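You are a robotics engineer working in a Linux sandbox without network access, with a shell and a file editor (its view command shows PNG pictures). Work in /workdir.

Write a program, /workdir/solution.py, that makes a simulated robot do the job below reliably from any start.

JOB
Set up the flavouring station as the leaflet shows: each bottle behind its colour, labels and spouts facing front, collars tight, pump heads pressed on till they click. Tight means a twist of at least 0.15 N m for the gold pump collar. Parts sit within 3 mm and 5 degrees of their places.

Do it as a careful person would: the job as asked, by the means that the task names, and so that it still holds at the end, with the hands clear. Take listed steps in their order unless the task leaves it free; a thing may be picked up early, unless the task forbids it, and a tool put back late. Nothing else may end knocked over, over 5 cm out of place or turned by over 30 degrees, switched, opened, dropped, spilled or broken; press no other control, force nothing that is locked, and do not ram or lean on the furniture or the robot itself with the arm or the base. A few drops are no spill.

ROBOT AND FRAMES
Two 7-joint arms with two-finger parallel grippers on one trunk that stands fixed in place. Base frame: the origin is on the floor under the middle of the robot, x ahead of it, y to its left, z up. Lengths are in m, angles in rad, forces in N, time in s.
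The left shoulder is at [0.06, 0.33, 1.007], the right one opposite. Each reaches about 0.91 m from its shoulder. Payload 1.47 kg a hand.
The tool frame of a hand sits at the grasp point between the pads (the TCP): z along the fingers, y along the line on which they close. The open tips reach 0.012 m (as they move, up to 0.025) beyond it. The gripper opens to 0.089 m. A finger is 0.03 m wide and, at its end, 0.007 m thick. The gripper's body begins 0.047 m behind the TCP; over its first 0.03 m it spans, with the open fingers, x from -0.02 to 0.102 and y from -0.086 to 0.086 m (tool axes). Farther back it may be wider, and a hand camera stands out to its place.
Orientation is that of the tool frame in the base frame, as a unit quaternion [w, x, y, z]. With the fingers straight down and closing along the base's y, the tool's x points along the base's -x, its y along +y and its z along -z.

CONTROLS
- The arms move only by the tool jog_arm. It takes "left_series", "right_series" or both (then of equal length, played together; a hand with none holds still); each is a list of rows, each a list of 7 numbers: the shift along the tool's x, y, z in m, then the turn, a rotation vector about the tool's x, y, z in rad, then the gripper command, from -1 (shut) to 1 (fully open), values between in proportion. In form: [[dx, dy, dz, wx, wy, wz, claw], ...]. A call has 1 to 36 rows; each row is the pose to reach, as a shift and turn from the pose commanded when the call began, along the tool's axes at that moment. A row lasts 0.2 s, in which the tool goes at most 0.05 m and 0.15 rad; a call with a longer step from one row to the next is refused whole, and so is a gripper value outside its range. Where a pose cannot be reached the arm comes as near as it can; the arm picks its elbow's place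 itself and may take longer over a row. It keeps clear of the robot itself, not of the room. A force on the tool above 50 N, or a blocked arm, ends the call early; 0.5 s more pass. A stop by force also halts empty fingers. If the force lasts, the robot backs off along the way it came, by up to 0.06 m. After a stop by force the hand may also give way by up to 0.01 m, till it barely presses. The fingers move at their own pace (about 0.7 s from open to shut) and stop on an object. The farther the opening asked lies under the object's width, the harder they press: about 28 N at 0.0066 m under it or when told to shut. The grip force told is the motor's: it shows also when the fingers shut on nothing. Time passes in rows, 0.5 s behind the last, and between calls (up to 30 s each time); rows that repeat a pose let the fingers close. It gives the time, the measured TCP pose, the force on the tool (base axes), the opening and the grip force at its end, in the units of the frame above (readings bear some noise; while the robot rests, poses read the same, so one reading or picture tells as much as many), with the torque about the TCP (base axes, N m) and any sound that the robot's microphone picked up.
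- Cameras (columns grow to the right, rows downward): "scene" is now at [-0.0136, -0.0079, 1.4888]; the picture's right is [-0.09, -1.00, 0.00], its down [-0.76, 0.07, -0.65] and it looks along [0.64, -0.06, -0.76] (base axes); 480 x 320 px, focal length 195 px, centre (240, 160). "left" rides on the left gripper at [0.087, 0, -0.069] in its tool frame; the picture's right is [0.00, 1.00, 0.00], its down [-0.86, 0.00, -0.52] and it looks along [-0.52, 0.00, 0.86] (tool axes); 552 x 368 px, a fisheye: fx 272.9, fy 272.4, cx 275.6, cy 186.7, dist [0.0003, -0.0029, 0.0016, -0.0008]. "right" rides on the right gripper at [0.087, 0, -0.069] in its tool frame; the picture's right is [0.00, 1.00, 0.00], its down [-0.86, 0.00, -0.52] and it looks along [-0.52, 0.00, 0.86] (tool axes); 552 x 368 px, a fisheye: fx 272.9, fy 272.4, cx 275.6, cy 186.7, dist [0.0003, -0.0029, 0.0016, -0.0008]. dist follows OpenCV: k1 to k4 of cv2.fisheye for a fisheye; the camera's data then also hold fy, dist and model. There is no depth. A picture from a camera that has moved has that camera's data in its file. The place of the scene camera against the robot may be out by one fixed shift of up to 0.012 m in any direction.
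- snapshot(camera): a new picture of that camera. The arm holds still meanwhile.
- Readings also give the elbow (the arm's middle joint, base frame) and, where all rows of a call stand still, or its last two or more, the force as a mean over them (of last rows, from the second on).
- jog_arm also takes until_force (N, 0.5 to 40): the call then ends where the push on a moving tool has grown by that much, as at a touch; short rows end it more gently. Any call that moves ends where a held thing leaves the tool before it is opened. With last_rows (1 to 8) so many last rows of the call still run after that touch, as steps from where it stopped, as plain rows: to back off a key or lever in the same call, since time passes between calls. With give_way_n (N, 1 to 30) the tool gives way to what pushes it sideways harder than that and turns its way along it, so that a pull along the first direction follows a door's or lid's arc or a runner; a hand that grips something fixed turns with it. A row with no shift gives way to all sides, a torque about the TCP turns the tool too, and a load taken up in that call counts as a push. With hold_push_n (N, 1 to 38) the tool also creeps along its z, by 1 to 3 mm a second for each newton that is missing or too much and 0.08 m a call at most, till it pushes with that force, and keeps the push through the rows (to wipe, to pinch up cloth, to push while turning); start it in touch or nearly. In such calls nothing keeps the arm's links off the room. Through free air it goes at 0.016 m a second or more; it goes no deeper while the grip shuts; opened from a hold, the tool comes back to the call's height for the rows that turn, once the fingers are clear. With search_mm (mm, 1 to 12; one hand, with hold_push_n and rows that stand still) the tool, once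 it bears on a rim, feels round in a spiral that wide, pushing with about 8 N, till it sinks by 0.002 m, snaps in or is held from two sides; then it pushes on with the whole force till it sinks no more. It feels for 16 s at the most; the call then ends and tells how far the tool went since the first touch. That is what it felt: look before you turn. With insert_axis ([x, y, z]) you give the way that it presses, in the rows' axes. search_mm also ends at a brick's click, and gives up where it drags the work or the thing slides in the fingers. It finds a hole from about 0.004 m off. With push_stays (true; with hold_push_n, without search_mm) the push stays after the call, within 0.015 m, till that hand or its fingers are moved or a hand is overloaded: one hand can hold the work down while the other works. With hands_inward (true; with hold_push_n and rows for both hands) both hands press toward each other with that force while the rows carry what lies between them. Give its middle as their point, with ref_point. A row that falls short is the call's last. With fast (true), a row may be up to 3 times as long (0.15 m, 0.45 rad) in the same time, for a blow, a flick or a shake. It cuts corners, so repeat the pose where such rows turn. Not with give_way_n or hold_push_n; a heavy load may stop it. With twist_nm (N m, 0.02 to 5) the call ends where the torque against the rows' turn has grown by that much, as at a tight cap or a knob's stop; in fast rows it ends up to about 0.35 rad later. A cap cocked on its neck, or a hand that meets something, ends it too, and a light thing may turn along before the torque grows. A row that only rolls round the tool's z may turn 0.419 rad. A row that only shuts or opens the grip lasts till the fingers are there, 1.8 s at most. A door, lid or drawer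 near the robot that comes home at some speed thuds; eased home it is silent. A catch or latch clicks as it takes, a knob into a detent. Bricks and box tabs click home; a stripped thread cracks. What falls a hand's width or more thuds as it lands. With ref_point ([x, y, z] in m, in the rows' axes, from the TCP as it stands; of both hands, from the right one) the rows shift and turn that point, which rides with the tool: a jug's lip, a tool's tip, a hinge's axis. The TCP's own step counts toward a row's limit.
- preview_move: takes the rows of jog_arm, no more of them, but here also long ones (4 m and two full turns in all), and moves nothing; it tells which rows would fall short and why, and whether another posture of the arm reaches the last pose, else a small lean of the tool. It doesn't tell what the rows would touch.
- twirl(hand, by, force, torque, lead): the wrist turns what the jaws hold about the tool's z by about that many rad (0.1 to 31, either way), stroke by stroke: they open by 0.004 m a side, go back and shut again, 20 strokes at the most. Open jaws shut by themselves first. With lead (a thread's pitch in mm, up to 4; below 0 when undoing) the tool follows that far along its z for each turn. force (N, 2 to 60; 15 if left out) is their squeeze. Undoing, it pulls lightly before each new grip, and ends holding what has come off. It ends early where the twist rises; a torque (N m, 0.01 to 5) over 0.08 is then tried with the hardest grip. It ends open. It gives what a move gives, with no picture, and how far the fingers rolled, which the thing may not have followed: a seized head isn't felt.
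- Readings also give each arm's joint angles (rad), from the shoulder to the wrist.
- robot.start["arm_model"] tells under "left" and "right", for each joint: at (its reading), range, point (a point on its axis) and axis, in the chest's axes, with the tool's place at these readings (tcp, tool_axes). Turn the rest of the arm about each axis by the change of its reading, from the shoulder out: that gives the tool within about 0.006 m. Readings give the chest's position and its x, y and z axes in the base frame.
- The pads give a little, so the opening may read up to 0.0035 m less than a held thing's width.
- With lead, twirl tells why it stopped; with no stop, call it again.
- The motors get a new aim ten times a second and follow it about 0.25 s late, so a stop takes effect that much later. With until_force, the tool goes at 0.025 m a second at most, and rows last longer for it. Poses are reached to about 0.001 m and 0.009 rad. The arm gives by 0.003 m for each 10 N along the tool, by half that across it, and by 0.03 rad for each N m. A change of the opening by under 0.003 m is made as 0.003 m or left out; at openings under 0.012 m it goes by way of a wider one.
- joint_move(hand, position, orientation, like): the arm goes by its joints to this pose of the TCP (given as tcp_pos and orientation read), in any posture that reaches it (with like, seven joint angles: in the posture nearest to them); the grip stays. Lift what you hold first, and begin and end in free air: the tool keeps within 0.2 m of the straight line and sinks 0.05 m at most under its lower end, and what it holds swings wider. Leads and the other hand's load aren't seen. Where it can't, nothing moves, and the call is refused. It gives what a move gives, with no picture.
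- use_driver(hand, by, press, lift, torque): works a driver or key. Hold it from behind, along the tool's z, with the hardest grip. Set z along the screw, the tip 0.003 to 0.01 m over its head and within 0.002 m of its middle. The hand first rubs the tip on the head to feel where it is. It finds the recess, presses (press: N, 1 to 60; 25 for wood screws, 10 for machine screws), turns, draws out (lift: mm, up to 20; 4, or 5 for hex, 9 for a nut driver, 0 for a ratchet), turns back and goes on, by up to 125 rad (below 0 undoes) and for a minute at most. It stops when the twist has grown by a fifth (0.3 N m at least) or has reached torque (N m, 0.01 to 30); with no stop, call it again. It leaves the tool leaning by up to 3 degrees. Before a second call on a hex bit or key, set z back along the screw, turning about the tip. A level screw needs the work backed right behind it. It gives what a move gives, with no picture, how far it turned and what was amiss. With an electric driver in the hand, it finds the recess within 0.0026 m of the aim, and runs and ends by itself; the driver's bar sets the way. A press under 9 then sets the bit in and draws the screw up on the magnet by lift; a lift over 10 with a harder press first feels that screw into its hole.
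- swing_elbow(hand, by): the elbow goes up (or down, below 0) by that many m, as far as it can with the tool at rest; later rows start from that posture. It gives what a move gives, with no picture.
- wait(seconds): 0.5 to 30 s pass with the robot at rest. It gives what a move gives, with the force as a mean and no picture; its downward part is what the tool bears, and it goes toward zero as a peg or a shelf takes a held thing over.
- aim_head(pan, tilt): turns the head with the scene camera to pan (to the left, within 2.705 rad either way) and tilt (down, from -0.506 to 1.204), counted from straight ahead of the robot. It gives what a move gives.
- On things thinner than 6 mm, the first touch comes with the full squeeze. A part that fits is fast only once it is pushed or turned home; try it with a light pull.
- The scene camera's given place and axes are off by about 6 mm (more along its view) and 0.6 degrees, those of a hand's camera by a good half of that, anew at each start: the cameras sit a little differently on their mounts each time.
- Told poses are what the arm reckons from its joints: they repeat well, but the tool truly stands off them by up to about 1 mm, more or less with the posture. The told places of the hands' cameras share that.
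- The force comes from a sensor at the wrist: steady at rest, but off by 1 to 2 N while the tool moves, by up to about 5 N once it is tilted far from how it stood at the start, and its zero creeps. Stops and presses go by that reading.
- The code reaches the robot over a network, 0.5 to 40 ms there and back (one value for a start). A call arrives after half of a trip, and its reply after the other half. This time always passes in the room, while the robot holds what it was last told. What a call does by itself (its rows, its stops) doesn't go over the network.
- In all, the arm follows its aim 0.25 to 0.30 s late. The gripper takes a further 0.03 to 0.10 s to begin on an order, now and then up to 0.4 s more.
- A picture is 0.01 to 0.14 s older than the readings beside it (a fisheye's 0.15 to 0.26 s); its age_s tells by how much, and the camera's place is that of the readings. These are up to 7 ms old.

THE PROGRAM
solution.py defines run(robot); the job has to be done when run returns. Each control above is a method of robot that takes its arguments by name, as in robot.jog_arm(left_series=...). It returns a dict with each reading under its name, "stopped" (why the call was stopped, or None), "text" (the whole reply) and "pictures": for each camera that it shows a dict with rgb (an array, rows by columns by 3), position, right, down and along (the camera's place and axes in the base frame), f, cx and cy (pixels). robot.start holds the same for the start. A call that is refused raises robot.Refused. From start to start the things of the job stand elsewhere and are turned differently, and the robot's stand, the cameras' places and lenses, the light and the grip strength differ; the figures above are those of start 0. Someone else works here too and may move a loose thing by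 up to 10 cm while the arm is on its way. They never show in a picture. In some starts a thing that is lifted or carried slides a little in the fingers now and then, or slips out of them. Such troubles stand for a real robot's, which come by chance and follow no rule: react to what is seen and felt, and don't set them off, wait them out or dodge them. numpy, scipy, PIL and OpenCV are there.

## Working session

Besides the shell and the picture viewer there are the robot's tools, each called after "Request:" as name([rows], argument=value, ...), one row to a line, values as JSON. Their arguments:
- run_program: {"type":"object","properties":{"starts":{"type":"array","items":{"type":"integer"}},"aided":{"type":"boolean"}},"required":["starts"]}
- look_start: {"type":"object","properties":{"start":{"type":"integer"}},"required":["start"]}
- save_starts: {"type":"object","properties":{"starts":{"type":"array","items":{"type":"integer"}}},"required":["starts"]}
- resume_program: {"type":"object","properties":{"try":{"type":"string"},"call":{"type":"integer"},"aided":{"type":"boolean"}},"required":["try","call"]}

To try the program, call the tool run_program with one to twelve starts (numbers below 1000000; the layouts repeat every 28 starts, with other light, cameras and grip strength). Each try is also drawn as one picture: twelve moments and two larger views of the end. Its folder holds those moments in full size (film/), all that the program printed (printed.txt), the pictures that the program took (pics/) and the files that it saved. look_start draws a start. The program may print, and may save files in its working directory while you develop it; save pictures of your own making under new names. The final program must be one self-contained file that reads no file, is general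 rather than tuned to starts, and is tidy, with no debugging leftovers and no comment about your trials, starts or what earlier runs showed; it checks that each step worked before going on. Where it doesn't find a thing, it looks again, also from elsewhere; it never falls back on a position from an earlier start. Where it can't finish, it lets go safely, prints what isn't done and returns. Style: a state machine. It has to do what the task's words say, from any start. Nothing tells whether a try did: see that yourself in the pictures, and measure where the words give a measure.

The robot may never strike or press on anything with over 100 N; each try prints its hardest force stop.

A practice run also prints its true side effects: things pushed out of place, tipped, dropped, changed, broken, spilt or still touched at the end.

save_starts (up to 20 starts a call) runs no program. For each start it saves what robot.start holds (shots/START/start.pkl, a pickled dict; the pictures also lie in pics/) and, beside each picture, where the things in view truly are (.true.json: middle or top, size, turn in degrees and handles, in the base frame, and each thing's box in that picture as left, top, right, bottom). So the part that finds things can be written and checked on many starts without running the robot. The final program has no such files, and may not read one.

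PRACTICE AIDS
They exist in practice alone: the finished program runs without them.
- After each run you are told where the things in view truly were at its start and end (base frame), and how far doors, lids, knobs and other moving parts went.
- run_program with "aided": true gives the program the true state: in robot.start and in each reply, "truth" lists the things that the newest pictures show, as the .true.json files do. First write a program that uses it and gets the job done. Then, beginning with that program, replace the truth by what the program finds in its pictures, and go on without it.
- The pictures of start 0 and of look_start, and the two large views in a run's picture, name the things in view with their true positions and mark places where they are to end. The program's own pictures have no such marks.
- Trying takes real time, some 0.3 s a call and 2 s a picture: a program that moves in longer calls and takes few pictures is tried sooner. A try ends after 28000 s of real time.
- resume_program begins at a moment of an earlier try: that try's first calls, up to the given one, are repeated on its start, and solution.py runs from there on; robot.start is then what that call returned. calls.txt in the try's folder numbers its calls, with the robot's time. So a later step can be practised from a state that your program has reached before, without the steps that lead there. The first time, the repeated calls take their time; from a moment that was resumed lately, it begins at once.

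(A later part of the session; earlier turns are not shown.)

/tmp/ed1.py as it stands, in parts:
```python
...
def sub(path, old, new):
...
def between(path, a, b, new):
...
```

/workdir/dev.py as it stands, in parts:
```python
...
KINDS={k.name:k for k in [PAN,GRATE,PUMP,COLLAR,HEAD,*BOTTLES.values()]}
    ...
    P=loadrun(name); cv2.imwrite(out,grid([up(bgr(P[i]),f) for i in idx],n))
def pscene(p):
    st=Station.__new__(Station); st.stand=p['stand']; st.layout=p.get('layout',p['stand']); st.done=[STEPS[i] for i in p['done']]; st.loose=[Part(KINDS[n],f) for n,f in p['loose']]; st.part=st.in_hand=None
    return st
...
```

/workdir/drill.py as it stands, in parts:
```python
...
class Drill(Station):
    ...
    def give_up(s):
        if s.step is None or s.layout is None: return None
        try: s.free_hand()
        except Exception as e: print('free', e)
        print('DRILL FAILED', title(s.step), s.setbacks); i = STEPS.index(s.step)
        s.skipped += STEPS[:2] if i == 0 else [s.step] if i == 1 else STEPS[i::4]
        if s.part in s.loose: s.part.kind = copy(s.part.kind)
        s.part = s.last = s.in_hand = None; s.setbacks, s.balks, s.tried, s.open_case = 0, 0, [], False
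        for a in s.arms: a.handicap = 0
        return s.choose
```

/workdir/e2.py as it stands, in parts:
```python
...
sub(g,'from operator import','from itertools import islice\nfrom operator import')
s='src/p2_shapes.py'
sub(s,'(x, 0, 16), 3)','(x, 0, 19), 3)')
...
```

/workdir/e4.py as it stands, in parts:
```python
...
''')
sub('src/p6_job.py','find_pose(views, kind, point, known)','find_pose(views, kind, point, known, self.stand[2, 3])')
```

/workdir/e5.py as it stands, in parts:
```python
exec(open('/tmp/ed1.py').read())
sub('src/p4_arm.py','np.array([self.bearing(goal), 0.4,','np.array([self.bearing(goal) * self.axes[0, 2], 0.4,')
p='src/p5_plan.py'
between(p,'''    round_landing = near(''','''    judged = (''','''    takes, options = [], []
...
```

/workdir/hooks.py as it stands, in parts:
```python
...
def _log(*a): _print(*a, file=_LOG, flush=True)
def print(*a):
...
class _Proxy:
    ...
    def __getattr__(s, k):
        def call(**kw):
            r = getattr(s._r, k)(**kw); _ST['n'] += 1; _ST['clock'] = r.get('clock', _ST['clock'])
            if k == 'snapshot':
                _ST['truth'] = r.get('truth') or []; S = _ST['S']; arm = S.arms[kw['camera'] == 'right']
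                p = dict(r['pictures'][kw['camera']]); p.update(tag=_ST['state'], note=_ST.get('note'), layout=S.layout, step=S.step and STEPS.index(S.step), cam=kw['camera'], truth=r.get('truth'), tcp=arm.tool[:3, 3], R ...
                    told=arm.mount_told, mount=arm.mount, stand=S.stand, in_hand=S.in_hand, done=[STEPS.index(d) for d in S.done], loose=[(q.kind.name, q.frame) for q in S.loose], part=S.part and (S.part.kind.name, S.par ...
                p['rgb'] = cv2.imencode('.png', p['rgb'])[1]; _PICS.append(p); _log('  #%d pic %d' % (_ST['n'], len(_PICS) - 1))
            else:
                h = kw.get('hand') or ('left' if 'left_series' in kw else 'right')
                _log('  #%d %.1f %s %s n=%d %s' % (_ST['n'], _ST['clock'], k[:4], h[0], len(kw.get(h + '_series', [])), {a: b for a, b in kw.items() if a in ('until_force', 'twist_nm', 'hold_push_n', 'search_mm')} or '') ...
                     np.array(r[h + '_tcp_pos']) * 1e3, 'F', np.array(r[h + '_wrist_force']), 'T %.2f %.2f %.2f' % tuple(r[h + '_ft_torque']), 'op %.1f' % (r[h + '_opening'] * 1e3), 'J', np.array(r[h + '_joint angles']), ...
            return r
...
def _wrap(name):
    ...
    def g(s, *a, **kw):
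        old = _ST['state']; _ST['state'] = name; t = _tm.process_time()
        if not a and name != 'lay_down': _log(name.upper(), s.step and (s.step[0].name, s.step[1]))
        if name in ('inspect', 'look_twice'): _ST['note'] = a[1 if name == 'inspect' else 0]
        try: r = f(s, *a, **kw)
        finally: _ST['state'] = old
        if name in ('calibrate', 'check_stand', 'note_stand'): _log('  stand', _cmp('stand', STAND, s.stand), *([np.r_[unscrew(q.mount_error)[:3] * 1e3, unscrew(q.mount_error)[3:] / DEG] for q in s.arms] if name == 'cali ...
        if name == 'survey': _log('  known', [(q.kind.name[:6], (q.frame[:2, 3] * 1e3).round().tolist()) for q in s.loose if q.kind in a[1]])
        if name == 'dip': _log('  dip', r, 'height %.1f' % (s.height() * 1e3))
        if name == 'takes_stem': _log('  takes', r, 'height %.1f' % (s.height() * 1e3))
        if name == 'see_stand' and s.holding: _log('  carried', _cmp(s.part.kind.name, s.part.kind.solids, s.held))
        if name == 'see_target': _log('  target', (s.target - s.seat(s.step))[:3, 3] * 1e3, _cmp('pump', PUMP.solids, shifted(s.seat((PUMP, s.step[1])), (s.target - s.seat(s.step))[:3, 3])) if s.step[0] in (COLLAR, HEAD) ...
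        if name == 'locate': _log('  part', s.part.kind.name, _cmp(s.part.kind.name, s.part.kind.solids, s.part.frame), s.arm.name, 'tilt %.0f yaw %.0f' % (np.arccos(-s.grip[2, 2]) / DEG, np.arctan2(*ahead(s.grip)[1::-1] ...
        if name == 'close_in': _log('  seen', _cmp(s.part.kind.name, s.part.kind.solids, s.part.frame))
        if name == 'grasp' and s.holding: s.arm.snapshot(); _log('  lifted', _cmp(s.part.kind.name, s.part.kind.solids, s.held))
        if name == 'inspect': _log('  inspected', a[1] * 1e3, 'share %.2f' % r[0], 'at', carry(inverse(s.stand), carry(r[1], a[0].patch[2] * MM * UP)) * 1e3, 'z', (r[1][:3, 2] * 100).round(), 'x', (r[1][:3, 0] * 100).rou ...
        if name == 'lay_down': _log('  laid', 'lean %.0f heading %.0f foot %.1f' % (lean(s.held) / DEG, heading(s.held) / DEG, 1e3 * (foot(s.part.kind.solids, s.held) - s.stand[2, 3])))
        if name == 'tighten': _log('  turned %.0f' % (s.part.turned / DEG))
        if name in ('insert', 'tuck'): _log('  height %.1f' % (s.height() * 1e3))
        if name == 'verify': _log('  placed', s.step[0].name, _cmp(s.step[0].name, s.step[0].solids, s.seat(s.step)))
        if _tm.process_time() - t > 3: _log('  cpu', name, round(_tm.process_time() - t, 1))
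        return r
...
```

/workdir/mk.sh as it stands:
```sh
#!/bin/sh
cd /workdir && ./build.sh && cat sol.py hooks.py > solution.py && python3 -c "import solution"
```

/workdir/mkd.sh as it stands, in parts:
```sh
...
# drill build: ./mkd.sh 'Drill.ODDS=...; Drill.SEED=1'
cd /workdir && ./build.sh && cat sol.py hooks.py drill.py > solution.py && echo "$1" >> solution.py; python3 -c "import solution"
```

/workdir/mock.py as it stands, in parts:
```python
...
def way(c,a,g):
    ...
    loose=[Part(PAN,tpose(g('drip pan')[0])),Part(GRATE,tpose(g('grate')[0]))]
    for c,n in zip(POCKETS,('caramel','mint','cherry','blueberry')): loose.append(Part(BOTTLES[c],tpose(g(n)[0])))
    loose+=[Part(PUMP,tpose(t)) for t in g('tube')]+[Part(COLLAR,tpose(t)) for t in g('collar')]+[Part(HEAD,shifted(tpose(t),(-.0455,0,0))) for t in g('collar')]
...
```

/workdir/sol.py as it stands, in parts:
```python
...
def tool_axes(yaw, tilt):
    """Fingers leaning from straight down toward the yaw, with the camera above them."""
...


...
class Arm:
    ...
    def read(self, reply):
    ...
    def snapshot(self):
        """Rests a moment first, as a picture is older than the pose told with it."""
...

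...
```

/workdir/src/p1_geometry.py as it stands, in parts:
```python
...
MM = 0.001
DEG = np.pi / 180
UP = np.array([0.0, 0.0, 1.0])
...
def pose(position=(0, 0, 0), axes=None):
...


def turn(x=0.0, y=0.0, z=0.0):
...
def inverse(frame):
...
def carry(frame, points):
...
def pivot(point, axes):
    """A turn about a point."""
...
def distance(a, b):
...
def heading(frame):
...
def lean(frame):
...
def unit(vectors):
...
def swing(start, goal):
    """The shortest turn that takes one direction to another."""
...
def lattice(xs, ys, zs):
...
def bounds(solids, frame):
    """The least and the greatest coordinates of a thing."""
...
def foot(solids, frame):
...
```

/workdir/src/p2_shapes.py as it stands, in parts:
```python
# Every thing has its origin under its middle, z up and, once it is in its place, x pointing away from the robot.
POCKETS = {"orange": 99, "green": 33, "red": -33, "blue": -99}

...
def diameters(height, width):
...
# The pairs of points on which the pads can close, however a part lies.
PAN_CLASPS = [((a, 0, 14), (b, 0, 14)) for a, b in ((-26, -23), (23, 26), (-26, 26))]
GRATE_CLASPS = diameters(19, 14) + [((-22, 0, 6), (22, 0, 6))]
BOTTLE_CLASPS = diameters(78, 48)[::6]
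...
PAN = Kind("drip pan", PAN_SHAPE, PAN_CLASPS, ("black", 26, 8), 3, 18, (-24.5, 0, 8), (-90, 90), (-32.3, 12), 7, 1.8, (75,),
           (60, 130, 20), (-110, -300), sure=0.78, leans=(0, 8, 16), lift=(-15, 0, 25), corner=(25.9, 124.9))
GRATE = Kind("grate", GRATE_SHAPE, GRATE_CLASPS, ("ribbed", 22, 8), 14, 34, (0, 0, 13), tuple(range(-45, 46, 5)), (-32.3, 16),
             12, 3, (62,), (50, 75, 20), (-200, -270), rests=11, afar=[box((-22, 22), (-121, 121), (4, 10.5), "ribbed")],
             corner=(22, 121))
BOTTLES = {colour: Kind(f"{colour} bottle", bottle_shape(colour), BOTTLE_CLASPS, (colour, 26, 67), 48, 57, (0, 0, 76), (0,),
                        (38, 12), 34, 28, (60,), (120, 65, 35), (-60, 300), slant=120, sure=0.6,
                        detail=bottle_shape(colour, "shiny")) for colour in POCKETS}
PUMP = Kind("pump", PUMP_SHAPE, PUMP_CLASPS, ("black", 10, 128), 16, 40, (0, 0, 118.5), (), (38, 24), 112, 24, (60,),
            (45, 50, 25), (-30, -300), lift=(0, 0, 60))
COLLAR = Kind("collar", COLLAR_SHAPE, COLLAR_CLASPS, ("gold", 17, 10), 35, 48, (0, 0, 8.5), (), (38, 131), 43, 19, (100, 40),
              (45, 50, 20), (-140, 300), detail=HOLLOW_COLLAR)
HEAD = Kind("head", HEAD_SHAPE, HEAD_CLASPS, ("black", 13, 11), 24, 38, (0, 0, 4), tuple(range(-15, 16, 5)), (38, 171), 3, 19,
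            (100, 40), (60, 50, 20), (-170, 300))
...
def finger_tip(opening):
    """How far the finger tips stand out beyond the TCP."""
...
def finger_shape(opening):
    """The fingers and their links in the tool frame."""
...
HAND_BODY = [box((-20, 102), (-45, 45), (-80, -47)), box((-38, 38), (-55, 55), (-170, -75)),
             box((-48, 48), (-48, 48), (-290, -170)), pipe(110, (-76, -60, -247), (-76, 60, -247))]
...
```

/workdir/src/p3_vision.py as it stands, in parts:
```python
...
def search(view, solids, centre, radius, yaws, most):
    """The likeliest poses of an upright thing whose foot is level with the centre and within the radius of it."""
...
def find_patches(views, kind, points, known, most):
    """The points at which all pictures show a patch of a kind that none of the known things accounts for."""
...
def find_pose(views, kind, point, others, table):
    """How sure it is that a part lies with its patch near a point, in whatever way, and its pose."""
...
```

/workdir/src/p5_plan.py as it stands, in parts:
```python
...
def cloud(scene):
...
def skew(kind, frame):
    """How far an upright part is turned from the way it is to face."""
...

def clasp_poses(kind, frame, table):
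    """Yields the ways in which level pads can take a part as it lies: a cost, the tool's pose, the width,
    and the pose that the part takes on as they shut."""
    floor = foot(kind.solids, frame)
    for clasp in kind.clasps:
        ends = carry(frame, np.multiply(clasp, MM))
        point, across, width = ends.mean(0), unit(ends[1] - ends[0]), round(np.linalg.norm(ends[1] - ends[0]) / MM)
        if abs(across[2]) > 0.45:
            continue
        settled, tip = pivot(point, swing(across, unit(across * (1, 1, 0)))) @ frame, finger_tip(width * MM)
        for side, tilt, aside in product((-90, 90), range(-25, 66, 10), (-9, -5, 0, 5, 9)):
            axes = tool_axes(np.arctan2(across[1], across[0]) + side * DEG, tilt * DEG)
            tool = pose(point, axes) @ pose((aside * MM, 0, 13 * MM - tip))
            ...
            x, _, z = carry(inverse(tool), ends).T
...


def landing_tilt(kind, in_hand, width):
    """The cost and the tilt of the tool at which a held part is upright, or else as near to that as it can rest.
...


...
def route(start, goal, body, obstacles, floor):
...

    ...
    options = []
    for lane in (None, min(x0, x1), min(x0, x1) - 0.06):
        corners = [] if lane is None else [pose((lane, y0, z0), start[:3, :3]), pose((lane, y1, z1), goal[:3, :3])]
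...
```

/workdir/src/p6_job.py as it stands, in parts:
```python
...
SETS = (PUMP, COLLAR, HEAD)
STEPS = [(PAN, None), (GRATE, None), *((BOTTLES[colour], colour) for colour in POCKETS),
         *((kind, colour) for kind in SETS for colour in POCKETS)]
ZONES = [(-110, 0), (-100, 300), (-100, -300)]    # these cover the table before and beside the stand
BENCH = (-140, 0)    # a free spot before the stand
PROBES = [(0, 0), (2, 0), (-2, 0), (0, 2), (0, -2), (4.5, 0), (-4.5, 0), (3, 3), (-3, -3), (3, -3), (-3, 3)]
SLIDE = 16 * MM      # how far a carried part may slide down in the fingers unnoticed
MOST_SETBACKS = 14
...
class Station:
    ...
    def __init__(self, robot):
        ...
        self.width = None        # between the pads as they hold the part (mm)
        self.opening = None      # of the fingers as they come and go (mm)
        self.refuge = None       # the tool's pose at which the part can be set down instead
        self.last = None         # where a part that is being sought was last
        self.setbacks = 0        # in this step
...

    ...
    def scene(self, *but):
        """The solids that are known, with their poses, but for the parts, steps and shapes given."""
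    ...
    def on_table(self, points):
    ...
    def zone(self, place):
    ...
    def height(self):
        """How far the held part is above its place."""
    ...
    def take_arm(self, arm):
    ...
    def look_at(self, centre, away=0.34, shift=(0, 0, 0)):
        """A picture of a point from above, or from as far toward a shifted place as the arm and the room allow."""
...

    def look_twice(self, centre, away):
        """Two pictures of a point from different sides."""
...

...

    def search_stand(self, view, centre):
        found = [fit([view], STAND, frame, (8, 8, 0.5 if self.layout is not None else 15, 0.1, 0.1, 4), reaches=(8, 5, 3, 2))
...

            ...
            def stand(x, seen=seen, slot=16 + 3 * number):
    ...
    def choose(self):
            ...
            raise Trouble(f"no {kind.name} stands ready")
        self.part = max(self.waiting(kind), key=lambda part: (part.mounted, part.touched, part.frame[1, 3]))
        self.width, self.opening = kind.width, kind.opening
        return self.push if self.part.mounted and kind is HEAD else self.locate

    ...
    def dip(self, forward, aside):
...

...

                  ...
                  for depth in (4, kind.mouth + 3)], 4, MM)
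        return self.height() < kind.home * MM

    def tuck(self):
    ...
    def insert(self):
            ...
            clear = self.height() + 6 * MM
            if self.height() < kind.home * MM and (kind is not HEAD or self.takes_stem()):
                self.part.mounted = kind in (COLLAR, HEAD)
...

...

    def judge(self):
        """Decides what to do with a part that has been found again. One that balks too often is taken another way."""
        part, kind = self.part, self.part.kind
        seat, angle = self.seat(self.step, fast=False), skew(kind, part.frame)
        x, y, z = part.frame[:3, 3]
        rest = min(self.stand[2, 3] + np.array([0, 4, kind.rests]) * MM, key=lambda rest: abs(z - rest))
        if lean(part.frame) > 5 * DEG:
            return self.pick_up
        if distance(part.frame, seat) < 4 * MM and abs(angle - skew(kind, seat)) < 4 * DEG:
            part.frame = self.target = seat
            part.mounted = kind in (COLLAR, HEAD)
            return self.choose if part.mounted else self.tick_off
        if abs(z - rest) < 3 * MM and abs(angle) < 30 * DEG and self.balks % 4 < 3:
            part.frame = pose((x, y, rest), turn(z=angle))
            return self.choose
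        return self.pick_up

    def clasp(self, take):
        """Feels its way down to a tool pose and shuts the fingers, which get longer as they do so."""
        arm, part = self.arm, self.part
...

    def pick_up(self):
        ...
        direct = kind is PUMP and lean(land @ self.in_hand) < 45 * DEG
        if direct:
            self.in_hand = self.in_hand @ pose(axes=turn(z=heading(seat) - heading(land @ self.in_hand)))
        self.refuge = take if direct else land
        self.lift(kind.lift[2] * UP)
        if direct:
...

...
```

```bash
cd /workdir && cp -r src v/src_ctx8 && cat > /tmp/e1.py <<'E'
exec(open('/tmp/ed1.py').read())
P2,P5,P6='src/p2_shapes.py','src/p5_plan.py','src/p6_job.py'
import glob
print(glob.glob('src/*'))
sub(P2,'POCKETS = {"orange": 99, "green": 33, "red": -33, "blue": -99}','POCKETS = {"blue": -99, "red": -33, "green": 33, "orange": 99}')
sub(P2,'PAN_CLASPS = [((a, 0, 14), (b, 0, 14)) for a, b in ((-26, -23), (23, 26), (-26, 26))]','PAN_CLASPS = [((side * 23, 0, 14), (side * 26, 0, 14)) for side in (-1, 1)]')
sub(P2,'GRATE_CLASPS = diameters(19, 14) + [((-22, 0, 6), (22, 0, 6))]','GRATE_CLASPS = diameters(19, 14)')
# clasps
between(P5,'def clasp_poses','def landing_tilt','''def bulges(kind, frame, width):
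    """Whether a wider piece of a part, given in the tool frame, lies between the pads."""
    x, y, z = cloud([(kind.solids, frame)]).T / MM
    return kind is PUMP and ((np.abs(x) < 16) & (np.abs(y) > width / 2 + 2) & (z < finger_tip(width * MM) / MM)).any()


def clasp_poses(kind, frame, table):
    """Yields the ways in which level pads can take a part as it lies: a cost, the tool's pose, the width,
    and the pose that the part takes on as they shut."""
    for clasp in kind.clasps:
        ends = carry(frame, np.multiply(clasp, MM))
        point, across, width = ends.mean(0), unit(ends[1] - ends[0]), round(np.linalg.norm(ends[1] - ends[0]) / MM)
        if abs(across[2]) > 0.45:
            continue
        settled, tip = pivot(point, swing(across, unit(across * (1, 1, 0)))) @ frame, finger_tip(width * MM)
        floor = point[2] - 6 * MM if kind.corner else foot(kind.solids, frame)
        for side, tilt, aside in product((-90, 90), range(-25, 66, 10), (-9, -5, 0, 5, 9)):
            axes = tool_axes(np.arctan2(across[1], across[0]) + side * DEG, tilt * DEG)
            tool = pose(point, axes) @ pose((aside * MM, 0, 13 * MM - tip))
            tool = tool @ pose((0, 0, min(foot(finger_shape(width * MM), tool) - floor, 0) / np.cos(tilt * DEG)))
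            x, _, z = carry(inverse(tool), ends).T
            margin = min(0.015 - np.abs(x).max(), tip - z.max()) / MM
            headroom = (foot(HAND_BODY, tool) - table) / MM
            if margin > 2 and headroom > 5 and not bulges(kind, inverse(tool) @ settled, width):
                cost = max(8 - margin, 0) ** 2 + (max(28 - headroom, 0) / 4) ** 2 + (across[2] / 0.1) ** 2
                yield cost, tool, width, settled


''')
sub(P5,'for lane in (None, min(x0, x1), min(x0, x1) - 0.06):','for lane in (None, *(min(x0, x1) - back for back in (0, 0.06, 0.09, 0.12))):')
sub(P6,'''STEPS = [(PAN, None), (GRATE, None), *((BOTTLES[colour], colour) for colour in POCKETS),
         *((kind, colour) for kind in SETS for colour in POCKETS)]''','''STEPS = [(PAN, None), (GRATE, None), *((BOTTLES[colour], colour) for colour in POCKETS),
         *((PUMP, colour) for colour in reversed(POCKETS)), *product((COLLAR, HEAD), POCKETS)]''')
sub(P6,'''        self.opening = None      # of the fingers as they come and go (mm)
''','''        self.opening = None      # of the fingers as they come and go (mm)
        self.home = None         # how far above its place it may be let go (mm)
''')
sub(P6,'''SLIDE = 16 * MM ''','''SIDE_HOLD = 50       # mm above its place at which fingers that hold a pump by its body meet the bottle
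SLIDE = 16 * MM ''')
between(P6,'    def look_twice','    def search_stand','''    def look_twice(self, kind, centre, away):
        """Two pictures of a point from different sides."""
        self.take_arm(self.arms[0 if centre[1] > 0 else 1])
        step = 0.25 * away / MM
        return [self.look_at(centre, away, (-max(back, kind.slant), aside * self.arm.side, 0))
                for back, aside in ((step, step), (0, -step))]

    def suspects(self, kind, last):
        """Yields, look by look, the points at which a strayed part may lie."""
        seat, table, patch = self.seat(self.step, fast=False), self.stand[2, 3], kind.patch[2] * MM * UP
        if np.linalg.norm(last - seat[:3, 3]) < 0.06:
            yield [carry(seat, patch)]
        across = np.arange(-0.2, 0.2, 0.3 * kind.patch[1] * MM)
        for away, centre in product((0.32, 0.25), [np.r_[last[:2], table], *map(self.zone, ZONES)]):
            views, points = self.look_twice(kind, centre, away), []
            if kind.corner or kind.slant:
                yaws = range(-90, 90, 30) if kind.corner else range(-180, 180, 30)
                points += [carry(frame, patch) for frame in search(views[0], kind.afar or kind.solids, centre + 4 * MM * UP, 0.21, yaws, 2)]
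            if not kind.corner:
                grid = centre + lattice(across, across, np.arange(0.008, 0.14, 0.6 * kind.patch[1] * MM))
                points += find_patches(views, kind, grid[self.on_table(grid)], self.scene(), 4)
            yield filter(self.on_table, points)

    def inspect(self, kind, point):
        """A close look from two sides at what lies at a point: how sure it is that this is a part, and its pose."""
        low, high = bounds(kind.solids, np.eye(4))
        views = self.look_twice(kind, point, 0.17 + 0.55 * (high - low).max())
        share, frame = find_pose(views, kind, point, self.scene(), self.stand[2, 3])
        return share * self.on_table(carry(frame, kind.patch[2] * MM * UP)), frame

''')
sub(P6,'''key=lambda part: (part.mounted, part.touched, part.frame[1, 3]))
        self.width, self.opening = kind.width, kind.opening
''','''key=lambda part: (part.mounted, part.touched, -distance(part.frame, self.bench)))
        self.width, self.opening, self.home = kind.width, kind.opening, kind.home
''')
sub(P6,'return self.height() < kind.home * MM\n','return self.height() < self.home * MM\n')
sub(P6,'if self.height() < kind.home * MM and','if self.height() < self.home * MM and')
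sub(P6,'''        if direct:
            self.in_hand = self.in_hand @ pose(axes=turn(z=heading(seat) - heading(land @ self.in_hand)))
''','''        if direct:
            self.in_hand = self.in_hand @ pose(axes=turn(z=heading(seat) - heading(land @ self.in_hand)))
            self.home = SIDE_HOLD
''')
between(P6,'    def judge','    def clasp','''    def judge(self):
        """Decides what to do with a part that has been found again. One that balks too often is taken another way."""
        part, kind = self.part, self.part.kind
        seat, angle = self.seat(self.step, fast=False), skew(kind, part.frame)
        x, y, z = part.frame[:3, 3]
        on_bench = abs(y - self.zone(BENCH)[1]) < 0.12
        rest = min(self.stand[2, 3] + np.multiply([0] if on_bench else [4, kind.rests], MM), key=lambda rest: abs(z - rest))
        if lean(part.frame) > (8 if kind is PAN else 5) * DEG:
            return self.pick_up
        if distance(part.frame, seat) < 4 * MM and abs(angle - skew(kind, seat)) < 4 * DEG:
            part.frame = self.target = seat
            part.mounted = kind in (COLLAR, HEAD)
            return self.choose if part.mounted else self.tick_off
        if abs(z - rest) < 4 * MM and abs(angle) < 30 * DEG and self.balks % 4 < 3 and (on_bench or kind is not PAN):
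            part.frame = pose((x, y, rest), turn(z=angle))
            return self.choose
        return self.pick_up

''')
# dev tools
sub('hooks.py',"if name in ('inspect', 'look_twice'): _ST['note'] = a[1 if name == 'inspect' else 0]","if name in ('inspect', 'look_twice'): _ST['note'] = a[1]")
sub('hooks.py',"done=[STEPS.index(d) for d in S.done]","done=[(d[0].name, d[1]) for d in S.done]")
sub('hooks.py',"if name == 'grasp' and s.holding: s.arm.snapshot(); _log(","if name == 'grasp' and s.holding and _ST['truth']: s.arm.snapshot(); _log(")
sub('dev.py',"st.done=[STEPS[i] for i in p['done']]","st.done=[(KINDS[i[0]],i[1]) if type(i) is tuple else OLD[i] for i in p['done']]")
sub('dev.py',"def pscene(p):","_C=['orange','green','red','blue']; OLD=[(PAN,None),(GRATE,None)]+[(BOTTLES[c],c) for c in _C]+[(k,c) for k in SETS for c in _C]\ndef pscene(p):")
sub('drill.py',"s.skipped += STEPS[:2] if i == 0 else [s.step] if i == 1 else STEPS[i::4]","s.skipped += STEPS[:2] if i == 0 else [s.step] if i == 1 else [q for q in STEPS[i:] if q[1] == s.step[1]]")
sub('mock.py',"for c,n in zip(POCKETS,","for c,n in zip(reversed(POCKETS),")
E
python3 /tmp/e1.py && ./build.sh && (OMP_NUM_THREADS=1 timeout 550 python3 mock.py 0 3 6 10 12 & OMP_NUM_THREADS=1 timeout 550 python3 mock.py 1 5 7 19 2; wait) 2>&1 | cut -c1-260
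```

```text
['src/p6_job.py', 'src/p2_shapes.py', 'src/p5_plan.py', 'src/p4_arm.py', 'src/p1_geometry.py', 'src/p3_vision.py']
0 [ 0.64 -0.1 ] gt 0 done 18 calls 789 hops 312 elbow out 0.18 r20 r15 r20 l30 l20 l20 r20 r20 r20 r20 r20 r20/100 l25 r20/100 l20 r20/100 l15 l20/100 r20 r20 l20 l15
3 [0.74 0.06] gt 0 done 18 calls 904 hops 318 elbow out 0.21 r26 r20 l40 l30 l25 l20 l45 r40 r35 r30 l35 r35/90 l30 l40/50 l25 l30/50 l20 l30/95 l40 l30 l25 l25
6 [0.74 0.06] gt 0 done 18 calls 900 hops 319 elbow out 0.21 r25 r20 l40 l30 l25 l20 l40 r40 r35 r30 l35 r35/90 l30 l40/50 l25 l30/50 l20 l30/95 l40 l30 l25 l25
10 [0.74 0.1 ] gt 5 done 18 calls 880 hops 324 elbow out 0.15 r30 l20 l30 l25 l20 l20 l30 l40 r40 r35 l30 r50/100 l25 l30/50 l20 l20/70 l20 l20/90 l35 l30 l25 l20
12 [0.74 0.1 ] gt 0 done 18 calls 884 hops 328 elbow out 0.15 r35 r25 l30 l25 l20 l20 l35 r50 r40 r35 l30 r50/100 l25 l30/50 l20 l20/70 l20 l20/90 l35 l30 l25 l20
1 [0.64 0.06] gt 0 done 18 calls 777 hops 294 elbow out 0.13 r21 r10 l20 l20 l20 l20 l20 r25 r20 r20 l15 r20/100 l15 l20/100 l15 l20/100 l15 l20/100 l20 l15 l15 l15
5 [0.69 0.1 ] gt 0 done 18 calls 784 hops 301 elbow out 0.14 r21 r15 l20 l20 l20 l20 l20 l30 r30 r25 l20 r30/100 l20 l20/100 l20 l20/100 l20 l20/100 l25 l20 l20 l20
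7 [0.74 0.01] gt 17 done 18 calls 963 hops 342 elbow out 0.21 r21 r25 l50 l35 l30 l25 r45 r35 r30 r25 l45 r30/90 l35 r35/45 l30 l30/40 l25 l30/90 l45 l40 l30 l25
19 [ 0.74 -0.04] gt 10 done 18 calls 955 hops 354 elbow out 0.19 r21 r10 r45 l45 l35 l25 r40 r30 r25 r20 r20 r25/90 l40 r30/50 l35 r40/45 l30 l35/90 r25 l45 l35 l30
2 [ 0.64 -0.1 ] gt 0 done 18 calls 789 hops 318 elbow out 0.18 r20 r15 r20 l30 l20 l20 r20 r20 r20 r20 r20 r20/100 l25 r20/100 l20 r20/100 l15 l20/100 r20 r20 l20 l15
```

```bash
cd /workdir && (OMP_NUM_THREADS=1 timeout 500 python3 s3.py 1 > /tmp/a1 2>&1 & OMP_NUM_THREADS=1 timeout 500 python3 s3.py 2 > /tmp/a2 2>&1; wait); grep -E "pump|drip|grate|Error|Trace" /tmp/a1 /tmp/a2 | cut -c1-170; ./mk.sh; cp -r src v/src_run020
```

```text
/tmp/a1:pump 88 0 l w 17 yaw  -46 tilt -15 -> yaw  -20 tilt  72 lean 0 head 70 fall 24 [6, 2, 6, 1] stiff 0 0 3s
/tmp/a1:pump 88 0 r w 17 yaw  -80 tilt -25 -> yaw   30 tilt  63 lean 1 head 120 fall 24 [2, 1, 4, 1] stiff 0 0 3s
/tmp/a1:pump 88 0 l w 17 yaw  -57 tilt -15 -> yaw  -10 tilt  72 lean 1 head 80 fall 24 [3, 1, 4, 1] stiff 0 0 3s
/tmp/a1:drip p 0 10 l w 3 yaw  -73 tilt  -5 -> yaw  -90 tilt  -2 lean 3 head 0 fall 0 [4, 1, 1, 1] stiff 0 0 2s
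/tmp/a1:grate 0 10 r w 14 yaw   32 tilt   5 -> yaw   20 tilt  15 lean 0 head 5 fall 0 [4, 1, 1, 1] stiff 0 0 5s
/tmp/a2:pump 88 0 l w 17 yaw  -25 tilt  -5 -> yaw  -10 tilt  80 lean 3 head 80 fall 24 [4, 1, 6, 1] stiff 0 0 3s
/tmp/a2:pump 88 0 l w 17 yaw  -56 tilt -15 -> yaw  -20 tilt  72 lean 1 head 70 fall 24 [5, 1, 4, 1] stiff 0 0 3s
/tmp/a2:pump 88 0 l w 17 yaw   29 tilt -15 -> yaw  -20 tilt  72 lean 0 head 70 fall 24 [4, 1, 5, 1] stiff 0 0 3s
/tmp/a2:drip p 0 10 r w 3 yaw  107 tilt   5 -> yaw   80 tilt   5 lean 0 head -10 fall 0 [2, 2, 1, 1] stiff 0 0 2s
/tmp/a2:grate 0 10 l w 14 yaw  -12 tilt   5 -> yaw  -30 tilt  15 lean 1 head 0 fall -0 [4, 1, 1, 1] stiff 0 0 5s
```

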